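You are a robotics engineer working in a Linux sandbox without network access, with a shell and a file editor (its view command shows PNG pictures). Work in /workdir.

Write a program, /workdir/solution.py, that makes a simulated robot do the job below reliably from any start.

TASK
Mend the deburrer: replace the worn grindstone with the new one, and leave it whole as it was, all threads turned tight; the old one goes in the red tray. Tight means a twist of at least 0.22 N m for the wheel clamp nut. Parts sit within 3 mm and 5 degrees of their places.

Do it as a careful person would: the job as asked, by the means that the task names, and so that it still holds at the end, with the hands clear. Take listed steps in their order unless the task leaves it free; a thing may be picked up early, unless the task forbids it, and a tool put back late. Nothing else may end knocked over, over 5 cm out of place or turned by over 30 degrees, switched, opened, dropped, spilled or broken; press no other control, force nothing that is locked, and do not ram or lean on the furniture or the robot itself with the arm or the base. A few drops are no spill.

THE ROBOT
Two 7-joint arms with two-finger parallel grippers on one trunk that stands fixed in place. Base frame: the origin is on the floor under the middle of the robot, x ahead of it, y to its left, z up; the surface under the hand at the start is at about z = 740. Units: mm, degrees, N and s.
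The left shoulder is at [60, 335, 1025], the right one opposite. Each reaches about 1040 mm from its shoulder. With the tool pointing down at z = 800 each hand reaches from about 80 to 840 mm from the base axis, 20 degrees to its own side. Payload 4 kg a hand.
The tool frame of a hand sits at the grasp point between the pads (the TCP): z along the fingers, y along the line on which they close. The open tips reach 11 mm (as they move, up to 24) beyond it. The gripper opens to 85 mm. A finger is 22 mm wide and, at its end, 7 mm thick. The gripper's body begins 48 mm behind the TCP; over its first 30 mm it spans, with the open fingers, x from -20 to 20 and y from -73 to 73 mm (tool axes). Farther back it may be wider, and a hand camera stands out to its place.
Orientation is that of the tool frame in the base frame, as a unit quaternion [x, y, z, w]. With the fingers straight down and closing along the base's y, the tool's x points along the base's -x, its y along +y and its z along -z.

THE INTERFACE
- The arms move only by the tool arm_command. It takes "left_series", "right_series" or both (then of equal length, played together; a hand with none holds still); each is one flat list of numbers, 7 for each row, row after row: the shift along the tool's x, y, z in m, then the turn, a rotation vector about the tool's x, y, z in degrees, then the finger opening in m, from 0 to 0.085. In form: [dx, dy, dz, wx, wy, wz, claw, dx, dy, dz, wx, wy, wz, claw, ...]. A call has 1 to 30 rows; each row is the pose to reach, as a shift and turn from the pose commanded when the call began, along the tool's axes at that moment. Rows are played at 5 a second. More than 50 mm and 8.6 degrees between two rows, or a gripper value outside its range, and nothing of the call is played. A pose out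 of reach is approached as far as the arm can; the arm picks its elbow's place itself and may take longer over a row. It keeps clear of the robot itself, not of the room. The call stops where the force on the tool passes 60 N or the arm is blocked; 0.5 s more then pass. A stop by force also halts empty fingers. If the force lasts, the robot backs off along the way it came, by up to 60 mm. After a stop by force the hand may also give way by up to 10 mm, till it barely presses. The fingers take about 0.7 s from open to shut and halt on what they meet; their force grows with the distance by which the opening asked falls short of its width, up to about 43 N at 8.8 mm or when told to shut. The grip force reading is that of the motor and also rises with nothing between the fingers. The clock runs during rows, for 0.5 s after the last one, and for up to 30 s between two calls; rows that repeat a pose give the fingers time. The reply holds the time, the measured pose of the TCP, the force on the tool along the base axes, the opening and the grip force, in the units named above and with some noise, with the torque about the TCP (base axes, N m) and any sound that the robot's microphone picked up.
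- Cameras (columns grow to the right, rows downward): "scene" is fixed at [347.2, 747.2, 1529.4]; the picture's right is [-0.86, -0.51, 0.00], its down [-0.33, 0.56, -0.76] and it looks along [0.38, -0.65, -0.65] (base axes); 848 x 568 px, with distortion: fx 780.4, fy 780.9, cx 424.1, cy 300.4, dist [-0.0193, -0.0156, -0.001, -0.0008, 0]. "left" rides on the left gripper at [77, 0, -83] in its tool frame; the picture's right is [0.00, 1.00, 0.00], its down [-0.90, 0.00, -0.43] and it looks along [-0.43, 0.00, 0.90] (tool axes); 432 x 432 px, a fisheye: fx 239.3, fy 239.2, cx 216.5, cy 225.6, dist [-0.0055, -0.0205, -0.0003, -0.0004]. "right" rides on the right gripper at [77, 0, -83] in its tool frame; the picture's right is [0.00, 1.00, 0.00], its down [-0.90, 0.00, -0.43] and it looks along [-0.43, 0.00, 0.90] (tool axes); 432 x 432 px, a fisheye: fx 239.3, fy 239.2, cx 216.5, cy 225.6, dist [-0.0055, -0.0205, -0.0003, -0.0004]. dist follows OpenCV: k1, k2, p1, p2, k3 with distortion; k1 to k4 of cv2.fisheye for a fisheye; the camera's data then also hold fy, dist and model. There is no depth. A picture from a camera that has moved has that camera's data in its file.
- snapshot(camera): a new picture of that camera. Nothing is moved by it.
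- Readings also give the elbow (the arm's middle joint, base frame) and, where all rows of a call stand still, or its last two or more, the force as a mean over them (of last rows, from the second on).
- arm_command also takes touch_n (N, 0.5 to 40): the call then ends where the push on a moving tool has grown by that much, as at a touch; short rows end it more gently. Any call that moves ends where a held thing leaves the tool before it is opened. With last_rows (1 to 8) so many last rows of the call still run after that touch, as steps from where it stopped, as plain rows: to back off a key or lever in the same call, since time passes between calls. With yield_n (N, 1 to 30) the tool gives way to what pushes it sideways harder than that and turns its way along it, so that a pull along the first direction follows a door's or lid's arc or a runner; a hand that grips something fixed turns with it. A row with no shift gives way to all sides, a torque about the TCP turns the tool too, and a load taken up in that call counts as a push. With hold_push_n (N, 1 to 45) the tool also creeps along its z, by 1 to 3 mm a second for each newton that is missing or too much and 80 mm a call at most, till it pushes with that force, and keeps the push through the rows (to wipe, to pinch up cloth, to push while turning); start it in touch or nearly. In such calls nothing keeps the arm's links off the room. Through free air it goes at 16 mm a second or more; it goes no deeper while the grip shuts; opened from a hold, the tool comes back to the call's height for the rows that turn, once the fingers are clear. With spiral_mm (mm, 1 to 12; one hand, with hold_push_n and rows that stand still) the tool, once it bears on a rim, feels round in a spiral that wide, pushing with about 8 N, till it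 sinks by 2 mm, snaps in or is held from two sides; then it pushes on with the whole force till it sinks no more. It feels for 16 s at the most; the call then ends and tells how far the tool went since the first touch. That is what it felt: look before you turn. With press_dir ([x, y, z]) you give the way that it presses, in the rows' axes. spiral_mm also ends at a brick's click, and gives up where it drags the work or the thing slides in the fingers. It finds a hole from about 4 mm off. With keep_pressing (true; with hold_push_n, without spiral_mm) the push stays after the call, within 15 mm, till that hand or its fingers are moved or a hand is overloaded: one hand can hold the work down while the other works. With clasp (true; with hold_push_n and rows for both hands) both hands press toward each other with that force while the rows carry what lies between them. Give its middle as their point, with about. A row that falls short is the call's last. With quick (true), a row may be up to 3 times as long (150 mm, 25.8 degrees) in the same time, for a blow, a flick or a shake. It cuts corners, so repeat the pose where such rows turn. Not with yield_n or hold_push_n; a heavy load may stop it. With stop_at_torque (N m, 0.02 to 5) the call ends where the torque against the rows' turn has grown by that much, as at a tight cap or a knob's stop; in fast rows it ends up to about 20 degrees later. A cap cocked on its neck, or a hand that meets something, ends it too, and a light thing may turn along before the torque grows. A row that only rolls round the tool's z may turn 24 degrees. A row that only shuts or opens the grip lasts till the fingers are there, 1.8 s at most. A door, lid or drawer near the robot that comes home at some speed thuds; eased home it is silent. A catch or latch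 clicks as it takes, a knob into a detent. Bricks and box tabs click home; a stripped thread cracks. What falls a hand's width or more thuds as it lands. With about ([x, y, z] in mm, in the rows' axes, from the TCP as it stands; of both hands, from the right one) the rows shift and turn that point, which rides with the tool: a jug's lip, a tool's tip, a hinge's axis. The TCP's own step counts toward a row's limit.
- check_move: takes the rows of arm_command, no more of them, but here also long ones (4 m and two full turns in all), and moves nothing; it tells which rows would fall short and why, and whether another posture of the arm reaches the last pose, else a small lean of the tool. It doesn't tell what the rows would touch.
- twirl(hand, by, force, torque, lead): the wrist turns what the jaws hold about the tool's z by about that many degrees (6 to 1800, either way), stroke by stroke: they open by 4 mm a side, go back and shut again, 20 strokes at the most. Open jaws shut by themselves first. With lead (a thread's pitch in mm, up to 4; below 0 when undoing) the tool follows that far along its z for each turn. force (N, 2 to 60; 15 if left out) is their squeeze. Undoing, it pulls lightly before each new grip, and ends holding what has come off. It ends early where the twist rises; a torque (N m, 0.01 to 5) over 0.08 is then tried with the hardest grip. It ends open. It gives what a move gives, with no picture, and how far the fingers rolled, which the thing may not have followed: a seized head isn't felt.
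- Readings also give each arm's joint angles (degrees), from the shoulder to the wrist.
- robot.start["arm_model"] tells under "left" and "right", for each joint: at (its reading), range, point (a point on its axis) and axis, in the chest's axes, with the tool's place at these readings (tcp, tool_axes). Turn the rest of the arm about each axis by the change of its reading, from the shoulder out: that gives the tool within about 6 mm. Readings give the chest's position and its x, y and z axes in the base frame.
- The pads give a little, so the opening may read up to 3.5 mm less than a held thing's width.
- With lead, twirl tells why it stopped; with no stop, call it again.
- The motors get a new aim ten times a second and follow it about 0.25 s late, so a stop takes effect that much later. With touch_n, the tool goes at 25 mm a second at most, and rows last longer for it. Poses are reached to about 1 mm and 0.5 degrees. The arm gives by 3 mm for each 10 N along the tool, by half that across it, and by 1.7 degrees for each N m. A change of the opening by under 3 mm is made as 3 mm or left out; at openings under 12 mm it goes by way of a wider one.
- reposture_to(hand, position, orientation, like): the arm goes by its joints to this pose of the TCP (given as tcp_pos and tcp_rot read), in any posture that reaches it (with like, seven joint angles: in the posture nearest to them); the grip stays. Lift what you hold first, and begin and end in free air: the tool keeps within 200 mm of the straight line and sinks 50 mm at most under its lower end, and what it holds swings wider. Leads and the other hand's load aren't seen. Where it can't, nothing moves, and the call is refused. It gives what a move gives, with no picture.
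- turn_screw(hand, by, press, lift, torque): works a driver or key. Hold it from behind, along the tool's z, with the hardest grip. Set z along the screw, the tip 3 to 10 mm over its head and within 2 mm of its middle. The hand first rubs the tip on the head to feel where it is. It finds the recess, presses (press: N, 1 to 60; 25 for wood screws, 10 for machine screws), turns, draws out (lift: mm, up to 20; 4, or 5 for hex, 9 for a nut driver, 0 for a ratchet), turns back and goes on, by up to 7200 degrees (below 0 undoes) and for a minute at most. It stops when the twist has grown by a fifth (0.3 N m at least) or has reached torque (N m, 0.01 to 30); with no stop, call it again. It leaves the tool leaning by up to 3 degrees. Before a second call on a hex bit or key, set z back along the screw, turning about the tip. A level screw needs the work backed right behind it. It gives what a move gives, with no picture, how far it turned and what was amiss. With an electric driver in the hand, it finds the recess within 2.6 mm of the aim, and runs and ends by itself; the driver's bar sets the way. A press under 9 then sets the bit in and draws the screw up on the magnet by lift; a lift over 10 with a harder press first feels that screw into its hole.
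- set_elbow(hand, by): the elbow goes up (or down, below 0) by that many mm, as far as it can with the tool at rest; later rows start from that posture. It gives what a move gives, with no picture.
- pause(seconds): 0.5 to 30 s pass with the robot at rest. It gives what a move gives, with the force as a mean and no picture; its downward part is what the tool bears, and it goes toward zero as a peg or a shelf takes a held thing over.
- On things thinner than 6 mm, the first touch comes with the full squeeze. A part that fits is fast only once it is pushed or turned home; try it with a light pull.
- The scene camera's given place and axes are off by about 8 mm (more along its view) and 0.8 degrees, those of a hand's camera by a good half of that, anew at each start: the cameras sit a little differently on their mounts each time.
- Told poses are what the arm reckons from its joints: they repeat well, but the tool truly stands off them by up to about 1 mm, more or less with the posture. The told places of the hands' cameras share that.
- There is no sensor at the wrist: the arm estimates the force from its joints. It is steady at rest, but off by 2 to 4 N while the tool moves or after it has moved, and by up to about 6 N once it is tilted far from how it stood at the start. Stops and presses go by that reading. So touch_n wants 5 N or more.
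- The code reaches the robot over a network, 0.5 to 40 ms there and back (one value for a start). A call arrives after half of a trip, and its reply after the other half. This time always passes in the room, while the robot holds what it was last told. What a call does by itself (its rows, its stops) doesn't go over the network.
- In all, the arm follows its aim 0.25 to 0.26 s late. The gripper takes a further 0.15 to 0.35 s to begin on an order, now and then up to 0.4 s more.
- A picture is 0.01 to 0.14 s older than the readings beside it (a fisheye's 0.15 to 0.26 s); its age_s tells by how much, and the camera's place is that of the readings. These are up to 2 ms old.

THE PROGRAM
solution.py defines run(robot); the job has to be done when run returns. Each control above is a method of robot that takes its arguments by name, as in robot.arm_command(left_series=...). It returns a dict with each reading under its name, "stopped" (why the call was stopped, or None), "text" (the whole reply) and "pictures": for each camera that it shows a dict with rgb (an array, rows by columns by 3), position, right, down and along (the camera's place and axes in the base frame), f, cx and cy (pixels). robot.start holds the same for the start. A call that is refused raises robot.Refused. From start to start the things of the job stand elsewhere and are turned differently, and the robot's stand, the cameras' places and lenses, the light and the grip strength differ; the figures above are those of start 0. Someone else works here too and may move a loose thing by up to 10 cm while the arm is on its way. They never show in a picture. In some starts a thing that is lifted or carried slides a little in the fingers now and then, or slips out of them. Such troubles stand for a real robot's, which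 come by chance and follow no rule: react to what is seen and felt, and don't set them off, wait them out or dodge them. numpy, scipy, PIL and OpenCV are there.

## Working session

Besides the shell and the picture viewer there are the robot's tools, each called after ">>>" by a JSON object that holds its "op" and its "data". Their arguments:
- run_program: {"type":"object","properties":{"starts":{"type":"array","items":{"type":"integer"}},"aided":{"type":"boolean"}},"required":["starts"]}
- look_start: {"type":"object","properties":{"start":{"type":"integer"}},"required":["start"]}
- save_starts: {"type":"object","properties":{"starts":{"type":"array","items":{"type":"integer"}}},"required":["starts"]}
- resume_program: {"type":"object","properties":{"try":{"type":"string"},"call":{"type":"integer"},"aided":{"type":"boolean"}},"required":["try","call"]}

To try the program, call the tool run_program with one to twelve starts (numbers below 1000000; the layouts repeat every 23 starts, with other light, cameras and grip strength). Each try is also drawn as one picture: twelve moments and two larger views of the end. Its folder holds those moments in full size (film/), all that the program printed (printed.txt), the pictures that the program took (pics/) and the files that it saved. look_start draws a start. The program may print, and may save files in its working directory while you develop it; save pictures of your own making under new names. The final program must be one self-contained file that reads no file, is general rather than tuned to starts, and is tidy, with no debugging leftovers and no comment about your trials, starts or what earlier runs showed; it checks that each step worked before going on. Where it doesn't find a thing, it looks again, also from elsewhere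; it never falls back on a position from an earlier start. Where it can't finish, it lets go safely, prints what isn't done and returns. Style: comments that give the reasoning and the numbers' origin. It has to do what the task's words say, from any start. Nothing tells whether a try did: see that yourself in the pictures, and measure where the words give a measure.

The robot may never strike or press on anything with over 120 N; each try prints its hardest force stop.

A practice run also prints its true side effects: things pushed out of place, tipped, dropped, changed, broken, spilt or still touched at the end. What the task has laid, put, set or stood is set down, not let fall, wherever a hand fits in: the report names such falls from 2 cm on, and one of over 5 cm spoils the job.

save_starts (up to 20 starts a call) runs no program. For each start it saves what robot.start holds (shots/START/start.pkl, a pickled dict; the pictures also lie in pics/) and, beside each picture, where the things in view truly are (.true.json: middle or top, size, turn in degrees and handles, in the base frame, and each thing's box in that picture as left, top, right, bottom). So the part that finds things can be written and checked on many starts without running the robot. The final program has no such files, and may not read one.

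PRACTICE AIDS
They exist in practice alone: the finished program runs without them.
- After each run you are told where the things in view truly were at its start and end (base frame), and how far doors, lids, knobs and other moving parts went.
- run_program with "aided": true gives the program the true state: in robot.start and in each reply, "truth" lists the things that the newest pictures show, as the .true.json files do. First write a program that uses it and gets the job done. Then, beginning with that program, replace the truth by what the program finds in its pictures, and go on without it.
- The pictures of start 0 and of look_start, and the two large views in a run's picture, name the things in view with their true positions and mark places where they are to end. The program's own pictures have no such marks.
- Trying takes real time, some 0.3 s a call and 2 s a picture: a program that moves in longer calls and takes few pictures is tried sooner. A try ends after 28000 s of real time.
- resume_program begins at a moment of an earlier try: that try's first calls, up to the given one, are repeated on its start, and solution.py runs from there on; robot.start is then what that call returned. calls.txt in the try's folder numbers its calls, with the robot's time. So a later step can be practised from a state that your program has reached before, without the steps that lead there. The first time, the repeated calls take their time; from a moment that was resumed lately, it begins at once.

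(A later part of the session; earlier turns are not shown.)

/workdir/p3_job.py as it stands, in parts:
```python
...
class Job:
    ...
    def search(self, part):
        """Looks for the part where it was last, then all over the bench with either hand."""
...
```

```bash
cd /workdir; cat > lg.sh <<'E'
#!/bin/bash
# lg.sh run from to pattern-of-truth [width]
awk -v a=$2 -v b=$3 '{ if ($1 ~ /^[0-9]+$/) n=$1; if (n>=a && n<=b) print }' runs/$1/log.txt | python3 -c "
import sys,re
pat=sys.argv[1]; last=None
for l in sys.stdin:
    h,_,t=l.rstrip().partition('|')
    h=re.sub(r\"'stops so far: \d+',? ?\",'',h).replace('[]','').replace(', ',',').replace('arm_c ','')
    h=re.sub(r'; the commanded pose.*','',h); h=re.sub(r' j7=\S+','',h).replace('the force on the tool changed by as much as was asked','touch')
    t=' '.join(m.group(0).replace(', ',',') for m in re.finditer(r'[a-z][a-z ]+\[[^\]]*\]y-?\d+t\d+',t) if re.search(pat,m.group(0)))
    if t==last or not t: t=''
    else: last=t
    if ' snap ' in h and not t: continue
    print(re.sub(' +',' ',h[:${5:-260}]),'|'+t if t else '')
" "$4"
E
./lg.sh 010_start26 0 40 xx; ./lg.sh 010_start25 0 135 'nut|hood'
```

```text
1 1.3 set_e l [419.9,187.5,1098.1] [-0.0,0.0,0.0] F[-0.2,-0.2,0.2] w85.2 e[147,342,1436] {'by': 120} ['left hand out of reach,approached as far as the arm can: row 1']  
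2 2.1 set_e r [446.7,-108.8,1068.1] [-0.0,0.0,0.0] F[0.0,0.0,0.1] w85.2 e[203,-303,1420] {'by': 120} ['right hand out of reach,approached as far as the arm can: row 1']  
3 4.2 r [380.3,-248.3,1079.0] [0.2,0.2,-9.9] F[0.7,0.4,-0.6] w85.2 e[84,-337,1445] ['the right upper arm leant on something,up to 27 N']  
4 6.3 l [450.4,50.3,1060.0] [-2.9,-14.6,-11.2] F[0.2,-0.1,1.1] w85.2 e[183,307,1427] ['the right upper arm leant on something,up to 28 N']  
7 10.4 l [449.4,250.1,1060.4] [3.5,-14.9,12.6] F[1.5,-2.2,0.7] w85.2 e[87,339,1445] ['the right upper arm leant on something,up to 29 N']  
10 15.3 l [450.6,-119.8,1060.8] [-6.1,-13.7,-24.1] F[0.2,-0.3,0.3] w85.2 e[261,204,1372] ['the right upper arm leant on something,up to 29 N']  
13 20.2 l [571.5,98.7,1058.8] [-0.2,-14.8,0.0] F[0.8,-0.7,0.4] w85.2 e[258,306,1395] ['the right upper arm leant on something,up to 29 N']  
16 23.7 l [644.1,54.0,979.2] [-0.1,0.0,-0.9] F[1.0,-0.4,0.1] w85.2 e[389,237,1271] ['the right upper arm leant on something,up to 28 N']  
19 26.3 l [628.4,13.9,974.6] [0.1,0.5,-0.3] F[1.2,-0.6,-0.1] w85.2 e[386,209,1262] ['the right upper arm leant on something,up to 28 N']  
22 30.8 l [647.8,55.9,939.9] [-0.0,0.0,84.6] F[0.1,-1.6,1.6] w85.2 e[381,220,1274] ['the right upper arm leant on something,up to 26 N']  
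25 35.3 l [647.8,55.4,939.8] [0.2,-0.1,169.7] F[0.8,-1.4,0.1] w85.2 e[366,192,1279] ['the right upper arm leant on something,up to 25 N']  
28 41.5 l [667.7,95.8,960.0] [-0.2,0.2,24.4] F[0.2,-0.6,0.4] w85.2 e[396,253,1266] ['the right upper arm leant on something,up to 26 N']  
31 44.6 l [647.8,55.0,934.8] [0.2,-20.0,-0.3] F[2.0,-0.6,1.6] w85.2 e[330,257,1339] ['the right upper arm leant on something,up to 27 N']  
34 47.4 l [648.3,54.9,922.4] [-0.2,0.0,-0.3] F[0.2,-0.5,0.7] w85.2 e[396,240,1262] ['the right upper arm leant on something,up to 27 N']  
>> . calibrated left 0.33 [654.84 59.85 810. 0. 0. -53.55] [ 3.33 6.47 8.57 -0.11 0.39 0.31] 
>> Stopped: the deburrer doesn't look as it should to the left camera. Not done: look the bench over,take the hood off,take the nut off,put the worn stone in the tray,fit the new stone,put the nut on,tighten the nut,put the hood back,take the hands clear. 
1 0.8 set_e l [366.1,85.8,1145.3] [-0.0,0.0,0.0] F[0.0,-0.1,-0.1] w85.3 e[140,303,1437] {'by': 120} ['left hand out of reach,approached as far as the arm can: row 1']  |wheel hood[655,-90,853]y-90t0
2 2.2 set_e r [389.5,-243.7,1131.4] [0.0,-0.1,0.0] F[-1.0,-0.1,0.8] w85.3 e[110,-389,1439] {'by': 120} ['right hand out of reach,approached as far as the arm can: row 1']  
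3 3.9 r [380.4,-250.4,1080.3] [-0.0,0.0,-10.0] F[-0.9,0.2,0.6] w85.3 e[99,-381,1441]  
4 5.8 l [450.4,49.6,1060.3] [-2.8,-14.6,-11.2] F[1.3,2.4,2.0] w85.3 e[164,290,1430]  
7 9.8 l [606.8,-59.0,980.1] [-0.2,-0.2,-10.7] F[1.8,2.3,0.8] w85.3 e[370,143,1240]  
10 12.4 l [582.6,-90.6,974.6] [0.2,-0.0,-10.6] F[1.3,2.8,1.1] w85.3 e[359,124,1238]  
13 16.9 l [617.9,-65.9,939.7] [0.1,0.2,74.0] F[-0.5,0.2,1.1] w85.3 e[374,128,1219]  
16 21.5 l [618.7,-65.8,939.9] [-0.1,0.1,159.7] F[1.9,2.5,-0.9] w85.3 e[367,120,1221]  
19 27.6 l [634.7,-26.8,960.8] [-0.3,-0.2,14.3] F[0.9,-0.1,0.0] w85.3 e[383,162,1236]  
22 30.7 l [654.5,-91.5,934.8] [-3.5,-19.7,-10.7] F[2.0,3.0,1.8] w85.3 e[340,153,1284]  
25 33.5 l [622.8,-68.4,922.4] [0.1,-0.4,-10.7] F[0.2,0.9,1.5] w85.3 e[382,135,1213]  
>> . calibrated left 0.62 [ 654.43 -89.9 810. 0. 0. -180.18] [ 2.46 -2.86 1.73 -0.49 -0.07 0.21] 
28 38.5 l [380.5,250.1,1080.2] [-0.0,0.3,9.9] F[1.8,1.5,1.6] w85.3 e[86,337,1445]  
29 41.1 r [450.1,-49.8,1060.2] [2.8,-14.9,11.0] F[-1.4,0.7,0.5] w85.3 e[230,-341,1410]  
32 44.8 r [671.9,-131.3,973.6] [0.2,0.2,-2.5] F[0.3,0.8,0.4] w85.3 e[411,-305,1256]  
35 49.3 r [654.5,-89.7,939.8] [-0.1,0.1,-87.6] F[-0.7,1.1,0.2] w85.3 e[398,-270,1268]  
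38 53.8 r [654.6,-90.4,940.6] [-0.0,0.0,-172.4] F[-0.1,1.4,-0.1] w85.3 e[383,-245,1281]  
41 60.0 r [636.5,-47.7,960.0] [-0.2,-0.1,-27.7] F[-0.9,0.0,-0.1] w85.3 e[400,-254,1260]  
44 63.1 r [654.9,-89.9,934.7] [-0.4,-20.0,-2.6] F[-0.6,1.2,-0.4] w85.3 e[359,-320,1320]  
47 65.8 r [654.4,-90.2,921.4] [-0.5,-0.1,-2.7] F[-0.6,2.0,0.2] w85.3 e[416,-293,1247]  
>> . calibrated right 0.62 [ 655.06 -90.02 810. 0. 0. -180.06] [ 7.06 -0.97 -0.85 -0.61 0.71 0.09] 
>> . survey [ 632.7 -308.3 740. 0. 0. -0.4] [487.7 -76.9 740. 0. 0. 0. ] 
>> . done look the bench over 
50 69.3 r [655.6,-90.3,947.7] [0.2,0.0,0.0] F[0.3,1.7,-0.2] w85.3 e[412,-290,1252]  
>> . machine 0.58 [ 1.28 0.65 0. 0. 0. -0.1 ] 
>> . on spindle hood 0.71 809.3 
53 71.6 r [655.7,-89.1,936.4] [0.1,0.0,0.0] F[-1.3,1.0,0.2] w46.4 e[414,-291,1249]  
54 73.9 r [656.4,-89.8,901.3] [0.1,0.0,0.0] F[-0.6,0.0,0.4] w46.4 e[420,-296,1240] {'touch_n': 15}  
>> . machine 0.65 [ 0.06 -0.51 0. 0. 0. 0.01] 
>> . on spindle hood 0.65 809.1 
57 76.8 r [656.5,-89.7,901.5] [0.1,0.0,0.0] F[-0.3,0.0,0.7] w24.1 e[420,-296,1240]  |wheel hood[655,-90,854]y-90t0
>> . in hand hood 0.65 [-0.6 0.3 0. 0. 0. 0.2] free 0.69 [-0.6 0.4 0.7 -0.1 -1. 0.2] -> [ 655.7 -89.6 809.1 0. 0. -179.9] 
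60 81.2 r [656.6,-89.2,966.3] [0.0,0.1,-0.3] F[-0.8,0.2,-2.4] w24.1 e[409,-282,1255] {'touch_n': 25}  |wheel hood[655,-89,918]y-90t0
62 snap right  |wheel hood[655,-90,918]y-91t0
>> . in hand hood 0.78 [-0.3 0.1 0. 0. 0. -0. ] free 0.76 [-0.4 0.1 0.3 0.1 -0.1 0.1] -> [ 655.5 -89.4 873.6 -0.1 0.1 -180.4] 
63 86.8 r [456.4,-227.1,870.9] [0.0,0.1,-0.5] F[-0.6,0.6,-1.9] w24.1 e[295,-429,1359]  |wheel hood[455,-227,823]y-91t0
>> . in hand hood 0.74 [-0.1 0.1 0. 0. 0. -0.1] free 0.74 [-0.1 0. 0.5 -0.1 -0.3 0.1] -> [ 455.1 -227.1 778.3 -0.1 0.1 -180.5] 
66 90.5 r [456.6,-226.5,831.7] [-0.0,0.0,-0.3] F[-0.2,-1.0,4.7] w24.1 e[319,-424,1343] {'touch_n': 8}  |wheel hood[455,-227,784]y-90t0
>> . down hood -0.7 
67 92.6 r [456.6,-226.5,831.7] [-0.0,0.0,-0.3] F[-0.2,-0.6,0.0] w40.0 e[319,-424,1343]  |wheel hood[455,-227,783]y-90t0
68 94.1 r [456.2,-226.5,876.9] [-0.0,0.0,-0.3] F[-0.7,1.4,-0.5] w46.1 e[292,-429,1362]  
>> . again hood [-0.2 0.1 0. 0. 0. 0.1] 
>> . done take the hood off 
71 98.3 r [655.2,-90.3,918.1] [0.1,0.2,0.0] F[-1.1,1.4,0.8] w85.3 e[417,-293,1245]  
>> . machine 0.87 [3.42 0.1 0. 0. 0. 0.19] 
>> . on spindle nut 0.85 842.2 
74 100.6 r [657.0,-89.6,906.0] [-0.3,-0.1,0.0] F[-0.7,0.5,1.4] w51.8 e[419,-292,1241]  
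75 102.7 r [656.0,-89.9,871.0] [0.1,0.1,0.0] F[-0.7,2.0,-0.1] w51.8 e[426,-298,1231] {'touch_n': 15}  
>> . machine 0.58 [ 0.86 -0.07 0. 0. 0. 0.03] 
>> . on spindle nut 0.94 842.4 
78 104.6 r [657.1,-89.5,871.0] [0.1,0.1,0.0] F[-1.2,2.1,-0.4] w51.8 e[426,-297,1230]  
79 111.3 r [657.7,-90.2,871.6] [-0.1,-0.2,138.8] F[-0.6,2.0,0.4] w51.8 e[382,-216,1270]  
80 113.6 r [657.9,-90.3,871.3] [-0.2,-0.3,87.2] F[-1.5,0.5,0.9] w51.8 e[372,-191,1270]  
81 115.5 r [654.9,-90.0,871.6] [-0.2,0.0,87.2] F[-5.8,-0.6,3.4] w29.9 e[372,-191,1271]  
82 117.0 r [654.9,-90.0,871.7] [-0.2,0.2,87.2] F[-4.4,0.8,-3.2] w29.9 e[372,-191,1271]  
83 123.5 r [654.9,-89.9,872.7] [-0.1,0.0,-47.8] F[-4.4,2.0,-4.3] w29.9 e[415,-282,1246]  
84 125.7 r [654.9,-90.1,873.0] [0.0,0.3,-2.9] F[-6.9,0.4,-3.2] w29.9 e[425,-297,1232]  
>> . stroke 1.4 [-6.9,0.4,-3.2] 
85 127.8 r [654.8,-90.1,873.0] [0.0,0.3,-2.9] F[-0.2,0.7,0.2] w43.9 e[425,-297,1232]  
86 134.3 r [659.4,-89.8,876.1] [-0.1,-0.6,132.4] F[0.8,0.5,0.0] w43.9 e[379,-209,1271]  
87 136.4 r [659.9,-90.5,875.3] [-0.2,-0.5,87.5] F[0.2,1.0,0.2] w43.9 e[371,-189,1270]  
88 138.1 r [655.2,-90.0,875.4] [-0.2,0.1,87.6] F[-8.2,-0.4,1.4] w29.9 e[371,-189,1271]  
89 139.6 r [655.2,-90.0,875.4] [-0.2,0.2,87.6] F[-8.6,-0.7,-2.5] w29.9 e[371,-189,1271]  
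90 146.2 r [655.1,-90.1,876.3] [-0.0,-0.1,-47.6] F[-8.6,0.0,-2.7] w29.9 e[414,-282,1247]  
91 148.3 r [655.3,-90.2,876.5] [-0.1,0.3,-2.6] F[-10.5,-0.4,-2.3] w29.9 e[423,-294,1234]  
>> . stroke 1.1 [-10.5,-0.4,-2.3] 
92 150.4 r [655.2,-90.2,876.5] [-0.1,0.3,-2.6] F[-1.5,0.5,0.6] w43.9 e[423,-294,1234]  
93 156.9 r [661.6,-90.3,878.2] [-0.1,-0.7,138.1] F[-0.4,0.1,-0.2] w43.9 e[380,-210,1271]  
94 159.2 r [661.7,-90.3,877.5] [-0.1,-0.9,87.4] F[-1.1,1.2,0.5] w43.9 e[370,-187,1271]  
95 161.1 r [654.9,-89.4,877.6] [-0.2,0.0,87.6] F[-13.8,0.1,3.3] w29.9 e[369,-187,1272]  
96 162.7 r [655.0,-89.4,877.6] [-0.2,0.0,87.6] F[-13.7,0.1,-0.4] w29.9 e[369,-186,1272]  
97 169.2 r [655.4,-90.2,878.5] [-0.0,-0.1,-47.5] F[-13.3,-2.5,-1.1] w29.9 e[412,-278,1250]  
98 171.3 r [655.6,-90.0,878.6] [0.0,0.1,-2.5] F[-12.5,-0.6,-1.9] w29.9 e[422,-294,1236]  
>> . stroke 1.0 [-12.5,-0.6,-1.9] 
99 173.4 r [655.6,-90.0,878.6] [0.0,0.1,-2.4] F[-0.8,1.4,-0.3] w43.9 e[422,-294,1236]  
100 179.9 r [663.8,-90.4,879.2] [0.1,-0.9,138.2] F[-0.9,1.4,0.6] w43.9 e[379,-210,1271]  
101 182.2 r [662.6,-89.8,878.3] [0.1,-0.6,86.9] F[-3.4,0.1,-0.5] w44.3 e[371,-186,1269]  
102 184.2 r [655.2,-88.5,878.9] [0.0,0.3,86.8] F[-18.7,-1.3,6.1] w28.8 e[370,-186,1270]  
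103 185.7 r [655.2,-88.5,878.9] [-0.1,0.2,86.8] F[-16.9,-1.0,1.0] w28.8 e[370,-186,1270]  
104 192.2 r [656.2,-91.1,880.0] [-0.4,0.2,-47.9] F[-15.8,-4.6,-0.6] w28.8 e[414,-279,1247]  
105 194.3 r [656.5,-90.0,880.2] [-0.3,0.1,-3.0] F[-15.3,-3.9,-0.2] w28.8 e[421,-290,1237]  
>> . stroke 1.3 [-15.3,-3.9,-0.2] 
106 196.4 r [656.4,-90.0,880.2] [-0.3,0.1,-3.0] F[-1.0,0.0,1.0] w44.3 e[421,-291,1237]  
107 202.9 r [664.5,-90.1,879.4] [0.3,-1.0,132.4] F[-0.7,-1.2,1.2] w44.3 e[378,-207,1271]  
108 205.0 r [662.6,-89.0,878.4] [0.2,-0.9,87.2] F[-3.5,-0.2,1.1] w44.6 e[370,-186,1270]  
109 207.0 r [655.1,-87.9,879.3] [0.3,0.4,87.2] F[-17.7,-2.6,3.6] w28.8 e[370,-186,1270]  
110 208.5 r [655.2,-87.9,879.3] [0.3,0.3,87.2] F[-16.9,-1.6,-1.8] w28.8 e[370,-186,1270]  
111 215.0 r [656.2,-91.2,880.1] [-0.1,0.3,-47.6] F[-16.8,-4.7,-0.3] w28.8 e[412,-276,1250]  
112 217.1 r [656.8,-90.1,880.2] [-0.2,0.2,-2.7] F[-15.0,-3.5,-1.0] w28.8 e[422,-291,1236]  
>> . stroke 0.9 [-15.0,-3.5,-1.0] 
113 219.2 r [656.8,-90.1,880.2] [-0.2,0.2,-2.7] F[-0.7,0.5,0.3] w44.3 e[422,-291,1237]  
114 226.0 r [664.4,-89.9,880.3] [0.4,-1.3,132.6] F[-2.4,-0.9,0.3] w44.6 e[377,-208,1273]  
115 228.1 r [662.8,-89.8,879.0] [0.5,-1.1,87.7] F[-6.2,-1.7,0.1] w45.4 e[369,-187,1272]  
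116 230.1 r [655.2,-88.7,879.9] [0.4,0.4,87.7] F[-20.6,-3.7,5.4] w29.2 e[370,-187,1271]  
117 231.6 r [655.2,-88.7,879.9] [0.4,0.4,87.7] F[-19.4,-2.4,2.2] w29.2 e[370,-187,1271]  
118 238.1 r [656.0,-91.0,881.0] [-0.0,0.3,-47.5] F[-17.3,-5.5,-0.3] w28.8 e[411,-276,1250]  
119 240.2 r [656.1,-90.1,881.2] [0.0,0.3,-2.3] F[-18.6,-4.2,-0.4] w28.8 e[421,-291,1237]  
>> . stroke 1.3 [-18.6,-4.2,-0.4] 
120 242.5 r [656.1,-90.2,881.2] [0.0,0.3,-2.4] F[-0.8,1.2,-0.3] w44.3 e[421,-292,1238]  
121 249.0 r [665.7,-90.1,882.2] [0.7,-1.7,138.5] F[-1.0,0.1,0.1] w44.3 e[376,-210,1275]  
122 251.3 r [663.0,-90.2,880.3] [0.4,-1.2,87.3] F[-6.4,-0.8,0.8] w45.4 e[368,-186,1273]  
123 253.2 r [655.0,-88.5,880.5] [0.4,0.1,87.4] F[-22.8,-3.0,4.0] w28.8 e[368,-185,1273]  
124 254.8 r [655.0,-88.5,880.5] [0.5,-0.0,87.2] F[-21.6,-2.4,0.5] w28.8 e[368,-185,1273]  
125 261.3 r [656.1,-91.2,881.4] [-0.1,0.0,-47.6] F[-20.8,-6.8,-1.0] w28.8 e[410,-276,1252]  
126 263.4 r [656.4,-90.2,881.7] [0.0,0.1,-2.7] F[-19.8,-5.2,-1.1] w28.8 e[420,-291,1239]  
>> . stroke 1.2 [-19.8,-5.2,-1.1] 
127 265.7 r [656.4,-90.3,881.7] [-0.0,0.0,-2.7] F[-0.9,0.9,1.0] w44.3 e[420,-291,1240]  
128 272.2 r [666.1,-91.3,883.8] [0.6,-1.8,131.9] F[-2.8,-2.1,0.7] w44.6 e[375,-206,1275]  
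129 274.3 r [663.1,-89.6,882.1] [0.5,-1.1,87.2] F[-7.8,-1.5,-0.3] w45.7 e[368,-185,1273]  
130 276.1 r [655.1,-89.2,883.3] [0.1,0.1,87.0] F[-24.0,-3.7,6.3] w29.2 e[367,-183,1272]  
131 277.6 r [655.2,-89.2,883.3] [0.1,0.2,87.0] F[-23.2,-2.9,0.6] w29.2 e[367,-183,1272]  
132 284.1 r [655.2,-90.2,884.4] [-0.0,0.3,-47.6] F[-23.1,-5.4,-0.6] w28.8 e[409,-274,1253]  
133 286.2 r [655.3,-90.1,884.6] [-0.1,0.1,-2.7] F[-23.4,-6.0,0.3] w28.8 e[419,-290,1241]  
>> . stroke 1.3 [-23.4,-6.0,0.3] 
134 288.3 r [656.5,-89.8,884.7] [-0.1,0.1,-3.0] F[-1.2,1.3,-0.8] w44.3 e[419,-289,1241]  
135 294.9 r [667.1,-92.0,884.2] [0.6,-1.5,132.1] F[-3.7,-4.1,1.3] w45.4 e[376,-207,1274]  
```

```bash
cd /workdir; ls; wc -l p1_vision.py p2_hand.py p3_job.py; cat build.sh; cat dev_tail.py; cat lg.sh
```

```text
aided.py
build.sh
cal0.pkl
cal1.pkl
data.py
dev_tail.py
dims.py
geo.py
lg.sh
lib.py
lib0.py
mont.py
motion.py
ov.py
p1_vision.py
p2_hand.py
p3_job.py
pics
runs
shots
solution.py
start0
t1.py
t2.py
vt.py
  345 p1_vision.py
  113 p2_hand.py
  581 p3_job.py
 1039 total
#!/bin/bash
cd /workdir; cat p1_vision.py p2_hand.py p3_job.py > lib.py
if [ "$1" = dev ]; then cat lib.py dev_tail.py > solution.py; else grep -v 'print(f\?"\. ' lib.py > solution.py; fi
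python3 -c "import ast;ast.parse(open('solution.py').read())"; wc -l solution.py


# ---- development wrapper: logs every call
import pickle as _pickle
class _Proxy:
    def __init__(s, robot):
        s._r = robot; s.start = robot.start; s.Refused = robot.Refused; s.log = []; s.n = 0; s.lines = []
    def __getattr__(s, name):
        f = getattr(s._r, name)
        def g(**kw):
            rep = f(**kw); s.n += 1
            side = kw.get('hand') or kw.get('camera') or ('left' if 'left_series' in kw else 'right' if 'right_series' in kw else None)
            s.log.append((s.n, name, kw, {k: v for k, v in rep.items() if k not in ('text',)}))
            tr = ' '.join(f"{t['name'][:12]}{[round(x) for x in t['centre']]}y{t['yaw']:.0f}t{t['tilt']}" for t in rep.get('truth', []) if 'centre' in t and 'leaflet' not in t['name'])
            if side in ('left', 'right') and name != 'check_move' and side + '_tcp_pos' in rep:
                T = np.eye(4); T[:3, :3] = Rotation.from_quat(rep[side + '_tcp_rot']).as_matrix(); e = pose_of(T @ FLIP)[3:]
                opt = {k: v for k, v in kw.items() if 'series' not in k and k not in ('hand', 'camera')}
                extra = [l for l in rep['text'].split('\n') if not l.startswith(('left_', 'right_', 'chest', 'clock', 'right joints', 'left joints', 'taken'))]
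                s.lines.append(f"{s.n} {rep['clock']} {name[:5]} {side[0]} {rep[side+'_tcp_pos']} {np.round(e,1).tolist()} F{rep[side+'_force']} w{rep[side+'_width']} e{[round(x) for x in rep[side+'_elbow']]} j7={rep[side+'_joint angles'][6]} {opt or ''} {extra or ''} | {tr}")
            elif name == 'snapshot':
                s.lines.append(f"{s.n} snap {side} | " + tr)
            return rep
        return g
_run = run
def run(robot):
    p = _Proxy(robot)
    import builtins
    np.set_printoptions(suppress=True, linewidth=200)
    def _print(*a):
        s = ' '.join(map(str, a)); p.lines.append('>> ' + s); builtins.print(p.n, s) if not s.startswith('.') else None
    globals()['print'] = _print
    try:
        _run(p)
    finally:
        open('log.txt', 'w').write('\n'.join(p.lines) + '\n')
        _pickle.dump((p.start, p.log), open('log.pkl', 'wb'))
#!/bin/bash
# lg.sh run from to pattern-of-truth [width]
awk -v a=$2 -v b=$3 '{ if ($1 ~ /^[0-9]+$/) n=$1; if (n>=a && n<=b) print }' runs/$1/log.txt | python3 -c "
import sys,re
pat=sys.argv[1]; last=None
for l in sys.stdin:
    h,_,t=l.rstrip().partition('|')
    h=re.sub(r\"'stops so far: \d+',? ?\",'',h).replace('[]','').replace(', ',',').replace('arm_c ','')
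    h=re.sub(r'; the commanded pose.*','',h); h=re.sub(r' j7=\S+','',h).replace('the force on the tool changed by as much as was asked','touch')
    t=' '.join(m.group(0).replace(', ',',') for m in re.finditer(r'[a-z][a-z ]+\[[^\]]*\]y-?\d+t\d+',t) if re.search(pat,m.group(0)))
    if t==last or not t: t=''
    else: last=t
    if ' snap ' in h and not t: continue
    print(re.sub(' +',' ',h[:${5:-260}]),'|'+t if t else '')
" "$4"
```

```bash
cd /workdir; cat p1_vision.py
```

```text
import cv2
import numpy as np
from scipy.spatial.transform import Rotation

# ---------------------------------------------------------------- poses
# A pose is (x, y, z, tilt about x, tilt about y, yaw) in mm and degrees. A part's frame
# has its origin in the middle of its foot. A hand's frame is its tool frame turned over,
# so that z points up the wrist and a hand with its fingers down has no tilt.

FLIP = np.diag([-1.0, 1.0, -1.0, 1.0])
inv = np.linalg.inv


def pose_at(xy, z, yaw=0.0):
    return np.array([xy[0], xy[1], z, 0.0, 0.0, yaw])


def raised(pose, by):
    return pose + [0, 0, by, 0, 0, 0]


def matrix(pose):
    result = np.eye(4)
    tilt = cv2.Rodrigues(np.radians([pose[3], pose[4], 0.0]))[0]
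    result[:3, :3] = tilt @ cv2.Rodrigues(np.radians([0.0, 0.0, pose[5]]))[0]
    result[:3, 3] = pose[:3]
    return result


def pose_of(frame, near_yaw=0.0):
    x, y, z = frame[:3, 2]
    tilt = np.degrees(np.arctan2(np.hypot(x, y), z)) * heading(np.degrees(np.arctan2(x, -y)))
    level = matrix([0, 0, 0, *tilt, 0]).T @ frame
    yaw = np.degrees(np.arctan2(level[1, 0], level[0, 0]))
    return np.r_[frame[:3, 3], tilt, near_yaw + wrap(yaw - near_yaw)]


def apply(frame, points):
    return points @ frame[:3, :3].T + frame[:3, 3]


def heading(degrees):
    return np.stack([np.cos(np.radians(degrees)), np.sin(np.radians(degrees))], -1)


def wrap(degrees):
    return (degrees + 180) % 360 - 180


def apart(a, b):
    return np.hypot(a[0] - b[0], a[1] - b[1])


def tilt_of(pose):
    return np.hypot(pose[3], pose[4])


# ---------------------------------------------------------------- the parts' shapes
# Sizes in mm, measured on the parts in calibrated pictures. An edge is a row of points,
# each with its outward normal and with how the colour (R, G, B) inside differs from outside.

ANY, DARK = (0, 0, 0), (-0.58, -0.58, -0.58)
ORANGE, RED, STEEL = (0.71, 0, -0.71), (0.3, -0.67, -0.67), (-0.58, -0.58, 0.3)


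def circle(radius, z, inside, count, y=0.0):
    out = heading(np.arange(count) * 360 / count + 7)
    return np.c_[radius * out + [0, y], np.full(count, z), out, np.zeros(count), np.tile(inside, (count, 1))]


def line(begin, end, z, inside, count):
    """A straight edge, with the inside on its left."""
    way = np.subtract(end, begin) / apart(begin, end)
    return np.c_[np.linspace(begin, end, count), np.tile([z, way[1], -way[0], 0, *inside], (count, 1))]


class Part:
    def __init__(self, name, edges, drums, paint=None, merit=0.0, turns=(), width=0.0, grip=0.0):
        self.name = name
        self.edges = np.vstack(edges)
        self.drums = drums      # its body as upright cylinders: (y, radius, bottom, top)
        self.paint = paint      # points on it, and a test of their colour
        self.merit = merit      # the least match that counts as seeing it
        self.turns = turns      # yaws to try when looking for it; none if it is round
        self.width = width      # where the fingers take it
        self.grip = grip        # height of the TCP over its foot when they do
        self.pose = None

    def hides(self, points, eye):
        """Which points lie behind this part's body, seen from the eye."""
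        local = inv(matrix(self.pose))
        points, eye = apply(local, points), apply(local, eye)
        ray = eye - points
        hidden = np.zeros(len(points), bool)
        for y, radius, bottom, top in self.drums:
            ends = np.clip((np.array([[bottom + 0.3], [top - 0.3]]) - points[:, 2]) / (ray[:, 2] + 1e-9), 0, 1)
            first, last = np.sort(ends, 0)
            start = points[:, :2] - [0, y]
            nearest = np.clip(-(start * ray[:, :2]).sum(1) / (ray[:, :2] ** 2).sum(1), first, last)
            hidden |= (last > first) & (np.hypot(*(start + nearest[:, None] * ray[:, :2]).T) < radius - 0.4)
        return hidden


# Colour tests on the log ratios R/G and G/B, which don't change with brightness.
def pink(rg, gb):
    return (rg - gb > 0.15) & (gb < 0.2)


def grey(rg, gb):
    return (rg - gb < 0.18) & (rg < 0.25)


def orange(rg, gb):
    return (rg > 0.2) & (gb > 0.25) & (rg + gb > 0.55)


def red(rg, gb):
    return (rg > 0.3) & (rg - gb > 0.25)


def make_stone(name, label, colour):
    rings = [circle(28, 19.5, ANY, 28), circle(18, 20.3, label, 20), circle(5.2, 20.3, DARK, 14), circle(28, 1, ANY, 20)]
    return Part(name, rings, [(0, 28, 1, 19.5)], (circle(23, 20, ANY, 24), colour), 0.27, width=56, grip=26)


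def make_nut():
    rings = [circle(14.3, 20, ANY, 24), circle(5.1, 20, DARK, 20), circle(18, 2, ANY, 12)]
    drums = [(0, 14.6, 0, 20), (0, 18, 0, 2)]
    return Part("nut", rings, drums, (circle(10, 20, ANY, 24), grey), 0.45, width=30, grip=29)


def make_hood():
    """Its two eyes lie on its y axis. They are caught from about 5 degrees off."""
    rings = [circle(38.8, 64.8, ORANGE, 48), circle(11.9, 85.7, DARK, 16)]
    for y in (-53.6, 53.6):
        rings += [circle(10.1, 14.4, ORANGE, 16, y), circle(4.0, 14.4, DARK, 8, y)]
    drums = [(0, 39, 0, 64.8), (0, 12, 64.8, 85.7), (-53.6, 10, 0, 14.4), (53.6, 10, 0, 14.4)]
    turns = sorted(np.arange(-90, 90, 7.5), key=abs)
    return Part("hood", rings, drums, (circle(30, 64.8, ANY, 24), orange), 0.22, turns, width=24, grip=92)


def make_tray():
    corners = np.array([(-60, -75), (60, -75), (60, 75), (-60, 75), (-60, -75)])
    rim = [line(0.9 * a + 0.1 * b, 0.1 * a + 0.9 * b, 29, RED, 12) for a, b in zip(corners, corners[1:])]
    return Part("tray", rim, [], (circle(45, 4, ANY, 24), red), 0.35, [0])


def make_machine():
    """Its frame lies on the top plate under the spindle, with x away from the tool rest."""
    plate = [line((-70, -84.8), (75, -84.8), 0, STEEL, 20), line((79.9, -80), (79.9, 80), 0, STEEL, 20),
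             line((75, 84.8), (-70, 84.8), 0, STEEL, 20), line((-74.9, 80), (-74.9, 40), 0, STEEL, 8),
             line((-74.9, -40), (-74.9, -80), 0, STEEL, 8)]
    rest = [line((-52, -26), (-52, 26), 18, DARK, 10)]
    return Part("machine", plate + rest, [(0, 5, 0, 50), (0, 17, 0, 14)])


# ---------------------------------------------------------------- seeing

def finger_reach(opening):
    """How far the fingertips stand beyond the TCP: they swing out as they close."""
    return np.interp(opening, [0, 28, 55, 70, 85], [24, 23.5, 20, 16.5, 11])


class View:
    """One picture of a hand's fisheye camera, with the pose that the hand had."""

    def __init__(self, picture, hand_pose, opening, mount):
        self.lens = picture
        self.hand, self.opening = matrix(hand_pose), opening
        self.mount = mount
        self.image = cv2.GaussianBlur(picture["rgb"].astype(np.float32), (0, 0), 0.7)

    @property
    def eye(self):
        return (self.hand @ self.mount)[:3, 3]

    def project(self, points):
        x, y, z = apply(inv(self.hand @ self.mount), points).T
        across = np.hypot(x, y) + 1e-9
        angle = np.minimum(np.arctan2(across, z), 1.3)
        scale = angle * np.polyval([*self.lens["dist"][::-1], 1], angle ** 2) / across
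        return np.c_[self.lens["cx"] + self.lens["f"] * scale * x, self.lens["cy"] + self.lens["fy"] * scale * y]

    def shows(self, points):
        """Which points are inside the picture's circle and not behind the gripper."""
        off_centre = np.abs(self.project(points) - len(self.image) / 2) / len(self.image)
        shown = (off_centre.max(1) < 0.49) & (np.hypot(*off_centre.T) < 0.55)
        eye = self.mount[:3, 3]
        ray = apply(inv(self.hand), points) - eye
        for face in (-12, 0, 12):
            share = (face - eye[0]) / np.maximum(ray[:, 0], 1e-3)
            _, y, z = (eye + share[:, None] * ray).T
            up, out = z + finger_reach(self.opening), np.abs(y) - self.opening / 2
            finger = (up > -2) & (out > -1) & (out < 11 + np.maximum(0.25 * up, 2.0 * (up - 28)))
            shown &= ~((share < 1) & (finger | (z > 36)))
        return shown

    def sample(self, pixels, how=cv2.INTER_LINEAR):
        return cv2.remap(self.image, pixels.astype(np.float32), None, how)

    def flatten(self, centre, z, cells, step):
        """The level plane at height z as a map: its points, their log colours, and which are shown.

        In log colours an edge is as strong in shade as in light."""
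        offsets = np.arange(-cells, cells + 1) * step
        grid = np.stack(np.meshgrid(centre[0] + offsets, centre[1] + offsets, [z], indexing="ij"), -1)[:, :, 0]
        points, shape = grid.reshape(-1, 3), grid.shape[:2]
        colours = np.log(self.sample(self.project(points).reshape(*shape, 2)) + 8)
        return grid, colours, self.shows(points).reshape(shape)

    def find_edges(self, part, reach, others):
        """For each edge point that should be in sight, the strongest edge within reach pixels across it."""
        frame = matrix(part.pose)
        points = apply(frame, part.edges[:, :3])
        sighted = self.shows(points)
        for body in (part, *others):
            sighted &= ~body.hides(points, self.eye)
        index = np.flatnonzero(sighted)
        if not len(index):
            return index, np.zeros((0, 2)), np.zeros((0, 2)), 0
        points, out = points[index], part.edges[index, 3:6] @ frame[:3, :3].T
        pixels = self.project(points)
        along = self.project(points + 0.2 * np.cross(frame[:3, 2], out)) - pixels
        normal = along[:, ::-1] * [1, -1] / (np.hypot(*along.T)[:, None] + 1e-9)
        normal *= np.sign(((self.project(points + 0.2 * out) - pixels) * normal).sum(1))[:, None]
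        steps = np.arange(-reach - 1, reach + 1.01, 0.5)
        profile = self.sample(pixels[:, None] + steps[:, None] * normal[:, None], cv2.INTER_CUBIC)
        drop = (profile[:, :-2] - profile[:, 2:]) / (profile.mean(1, keepdims=True) + 8)
        inside = part.edges[index, None, 6:]
        strength = np.where(inside.any(2), (drop * inside).sum(2), np.linalg.norm(drop, axis=2))
        before, here, after = strength[:, :-2], strength[:, 1:-1], strength[:, 2:]
        peaks = (here >= before) & (here > after) & (here > 0.025)
        best = np.argmax(peaks * here / (1 + (steps[2:-2] / reach) ** 2), 1)
        before, here, after, found = (a[np.arange(len(best)), best] for a in (before, here, after, peaks))
        offset = steps[2:-2][best] + 0.25 * (before - after) / np.minimum(before - 2 * here + after, -1e-6)
        return index[found], (pixels + offset[:, None] * normal)[found], normal[found], len(index)


def seek(view, part, pose, span, step=1.5):
    """Slides the part's edges over a square round the pose; returns the poses tried and their scores.

    A score of 1 means a clear edge of the right way and colour at each point in sight."""
    frame = matrix(pose)
    edges = part.edges[part.edges[:, 2] > 15]   # those of the top, which show from any side
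    inner = int(span / step)
    margin = int(np.hypot(*edges[:, :2].T).max() / step) + 2
    size = 2 * inner + 1
    total, count = np.zeros((2, size, size), np.float32)
    for z in np.unique(edges[:, 2]):
        _, colours, shown = view.flatten(pose, pose[2] + z, inner + margin, step)
        slope_x, slope_y = np.gradient(cv2.GaussianBlur(colours, (0, 0), 0.8), axis=(0, 1))
        norm = shown / ((slope_x ** 2 + slope_y ** 2).sum(2) + 0.03 ** 2)
        for edge in edges[edges[:, 2] == z]:
            i, j = margin + np.round(frame[:2, :2] @ edge[:2] / step).astype(int)
            window = np.s_[i:i + size, j:j + size]
            nx, ny = (frame[:2, :2] @ edge[3:5]).astype(np.float32)
            across = -nx * slope_x[window] - ny * slope_y[window]
            along = ny * slope_x[window] - nx * slope_y[window]
            power = (across ** 2).sum(2)
            if edge[6:].any():
                power *= np.sign(across @ edge[6:].astype(np.float32))
            total += (power - (along ** 2).sum(2)) * norm[window]
            count += shown[window]
    offsets = np.arange(-inner, inner + 1) * step
    poses = np.tile(pose, (size, size, 1))
    poses[..., :2] += np.stack(np.meshgrid(offsets, offsets, indexing="ij"), -1)
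    return poses, total / np.maximum(count, 0.7 * count.max() + 1)


def fit(views, parts, slack, others=(), reaches=(4, 2.5, 1.5), mount_slack=np.zeros(6)):
    """Moves the parts as one, and if asked the camera's mount, till their edges lie on those in the views.

    The slacks are how far each of the six numbers may be off; 0 keeps one fixed.
    Returns the share of the edge points in sight that found an edge within a pixel."""
    slack = np.r_[slack, mount_slack]
    free = np.eye(12)[slack > 0] * slack
    poses, mount = [part.pose for part in parts], views[0].mount

    def shift(change):
        change = change @ free
        for part, pose in zip(parts, poses):
            part.pose = pose + change[:6]
        for view in views:
            view.mount = mount @ matrix(change[6:])

    def misfit(change):
        shift(change)
        return np.concatenate([((view.project(apply(matrix(part.pose), part.edges[index, :3])) - pixels) * normal).sum(1)
                               for view, part, (index, pixels, normal, _) in matches])

    change = np.zeros(len(free))
    for reach in reaches:
        matches = [(view, part, view.find_edges(part, reach, [p for p in (*parts, *others) if p is not part]))
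                   for view in views for part in parts]
        error = misfit(change)
        slopes = np.array([(misfit(change + nudge) - error) / 1e-3 for nudge in 1e-3 * np.eye(len(free))]).T
        step = np.zeros(len(free))
        # Reweighting lets stray edges (shadows, glints) drop out. An edge is good to about 0.4 pixels.
        for spread in np.geomspace(reach, max(0.4, reach / 4), 6):
            weights = 1 / (1 + ((error + slopes @ step) / spread) ** 2) / 0.4 ** 2
            step = -np.linalg.solve(slopes.T * weights @ slopes + np.eye(len(free)), slopes.T * weights @ error + change)
        change = change + step
        error = misfit(change)
    return (np.abs(error) < 1).sum() / max(sum(match[3] for _, _, match in matches), 30)


def painted(view, part):
    points, test = part.paint
    points = apply(matrix(part.pose), points[:, :3])
    red, green, blue = np.log(view.sample(view.project(points)[None])[0] + 8).T
    return test(red - green, green - blue)[view.shows(points)].sum() >= 0.35 * len(points)


def recognise(view, part, guess, span, others=()):
    """Looks for the part standing at the guess's height within span of it; True if its pose is now that."""
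    poses, scores = seek(view, part, guess, span, step=1.5 if span < 200 else 2.0)
    for other in others:
        if other.drums and abs(other.pose[2] - guess[2]) < 10:
            scores[np.hypot(*(poses[..., :2] - other.pose[:2]).T).T < other.drums[0][1]] = 0
    kept, best, best_merit = part.pose, None, part.merit
    for _ in range(5):
        peak = np.unravel_index(scores.argmax(), scores.shape)
        score = scores[peak]
        if score < best_merit:
            break
        scores[np.hypot(*(poses[..., :2] - poses[peak][:2]).T).T < 12] = 0
        for turn in part.turns or [0]:
            part.pose = poses[peak] + [0, 0, 0, 0, 0, turn]
            if not painted(view, part):
                break
            merit = score * fit([view], [part], [3, 3, 0, 0, 0, 4 * bool(part.turns)], others)
            if merit > best_merit * 1.02:
                best, best_merit = part.pose, merit
    part.pose = kept if best is None else best
    return best is not None


def red_patches(view, z):
    """Rough poses of the tray-sized red patches on the plane at height z, with y along their length."""
    grid, colours, shown = view.flatten(view.eye, z, 220, 2.5)
    mask = red(colours[..., 0] - colours[..., 1], colours[..., 1] - colours[..., 2]) & shown
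    for outline in cv2.findContours(mask.astype(np.uint8), cv2.RETR_EXTERNAL, cv2.CHAIN_APPROX_SIMPLE)[0]:
        centre, sides, yaw = cv2.minAreaRect(grid[outline[:, 0, 1], outline[:, 0, 0], :2].astype(np.float32))
        if min(sides) > 80 and 120 < max(sides) < 220:
            yield centre, wrap(2 * (yaw + 90 * (sides[0] > sides[1]))) / 2
```

```bash
cd /workdir; cat p2_hand.py
```

```text
# ---------------------------------------------------------------- moving

WRIST = 309.5   # from the TCP to the wrist's middle, by the arm model
REACH = 726.0   # from the shoulder to the wrist: the two links make 735, and straight they are weak
OPEN = 85.0


class Slipped(Exception):
    """The part is no longer between the fingers."""


class Stuck(Exception):
    """The job can't go on."""


def hull(opening):
    """Points on the fingers, the gripper's body and the camera, in the hand's frame."""
    tip, out = -finger_reach(opening), opening / 2
    fingers = [(x, side * (out + y), z) for x in (-11, 0, 11) for side in (-1, 1)
               for y, z in ((0, tip), (7, tip), (12, tip + 20), (15, tip + 36), (28, tip + 50))]
    body = [(x, y, 48) for x in (-20, 20) for y in np.linspace(-73, 73, 9)]
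    camera = [(x, y, z) for x, z in ((-45, 90), (-62, 76), (-76, 62), (-100, 76)) for y in (-20, 0, 20)]
    return np.array(fingers + body + camera, float)


class Hand:
    def __init__(self, robot, side):
        self.robot, self.side = robot, side
        self.sign = 1 if side == "left" else -1
        self.shoulder = np.array(robot.start["chest position"]) + [60, 335 * self.sign, 0]
        self.asked = OPEN
        self.load = self.hold = None    # the part in the fingers, and its frame in the hand's
        self.take_in(robot.start)
        picture = robot.start["pictures"][side]
        camera = np.eye(4)
        camera[:3] = np.array([picture[key] for key in ("right", "down", "along", "position")]).T
        self.mount = inv(matrix(self.pose)) @ camera

    def bearing(self, point):
        return np.degrees(np.arctan2(point[1] - self.shoulder[1], point[0] - self.shoulder[0]))

    def middle_yaw(self, point):
        """The yaw at which the last joint, good for 175 degrees either way, stands at zero."""
        return self.bearing(point) + 180 * self.sign

    def easy_yaw(self, point):
        """A yaw with the camera on the robot's side, where nothing stands in its way."""
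        return self.bearing(point) + 25 * self.sign

    def reaches(self, pose):
        wrist = apply(matrix(pose), np.array([0, 0, WRIST]))
        return 270 < np.linalg.norm(wrist - self.shoulder) < REACH and abs(pose[5] - self.middle_yaw(pose)) < 168

    def take_in(self, reply):
        self.reply = reply
        tool = np.eye(4)
        tool[:3, :3] = Rotation.from_quat(reply[self.side + "_tcp_rot"]).as_matrix()
        tool[:3, 3] = reply[self.side + "_tcp_pos"]
        roll = reply[self.side + "_joint angles"][6]
        self.pose = pose_of(tool @ FLIP, self.middle_yaw(tool[:3, 3]) - self.sign * roll)
        self.opening = reply[self.side + "_width"]
        if self.load:
            self.load.pose = pose_of(matrix(self.pose) @ self.hold, self.load.pose[5])
            if self.opening < self.load.width - 8 or "left the tool" in (reply["stopped"] or ""):
                self.load = None
                raise Slipped

    def follow(self, corners, step=30.0, rest=1, **options):
        """Goes through the poses in straight lines, step mm a row; returns why it was stopped, or None.

        Each move starts from the measured pose, so it also takes out what the last one missed by."""
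        path = [self.pose]
        for corner in corners:
            way = corner - path[-1]
            count = max(1, np.ceil(np.linalg.norm(way[:3]) / step), np.ceil(np.linalg.norm(way[3:]) / 7.5))
            path += list(np.linspace(path[-1], corner, int(count) + 1)[1:])
        path += [path[-1]] * rest
        for first in range(0, len(path) - 1, 30):
            origin, rows = inv(matrix(path[first]) @ FLIP), []
            for pose in path[first + 1:first + 31]:
                change = origin @ matrix(pose) @ FLIP
                turn = Rotation.from_matrix(change[:3, :3]).as_rotvec(degrees=True)
                rows += [*change[:3, 3] / 1000, *turn, self.asked / 1000]
            self.take_in(self.robot.arm_command(**{self.side + "_series": [float(v) for v in rows]}, **options))
            if self.reply["stopped"]:
                break
        return self.reply["stopped"]

    def move(self, pose, **options):
        return self.follow([pose], **options)

    def rise(self, by, **options):
        return self.move(raised(self.pose, by), **options)

    def set_fingers(self, opening):
        self.asked = min(opening, OPEN)
        self.follow([], rest=4)

    def let_go(self, opening):
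        self.load = None
        self.set_fingers(opening)

    def look(self):
        # A fisheye picture is up to 0.26 s old, and the arm swings a little after a move.
        self.take_in(self.robot.pause(seconds=0.5))
        picture = self.robot.snapshot(camera=self.side)["pictures"][self.side]
        return View(picture, self.pose, self.opening, self.mount)

    def raise_elbow(self):
        """An elbow at its highest stays over the line from shoulder to hand, away from the walls."""
        self.take_in(self.robot.set_elbow(hand=self.side, by=120))
```

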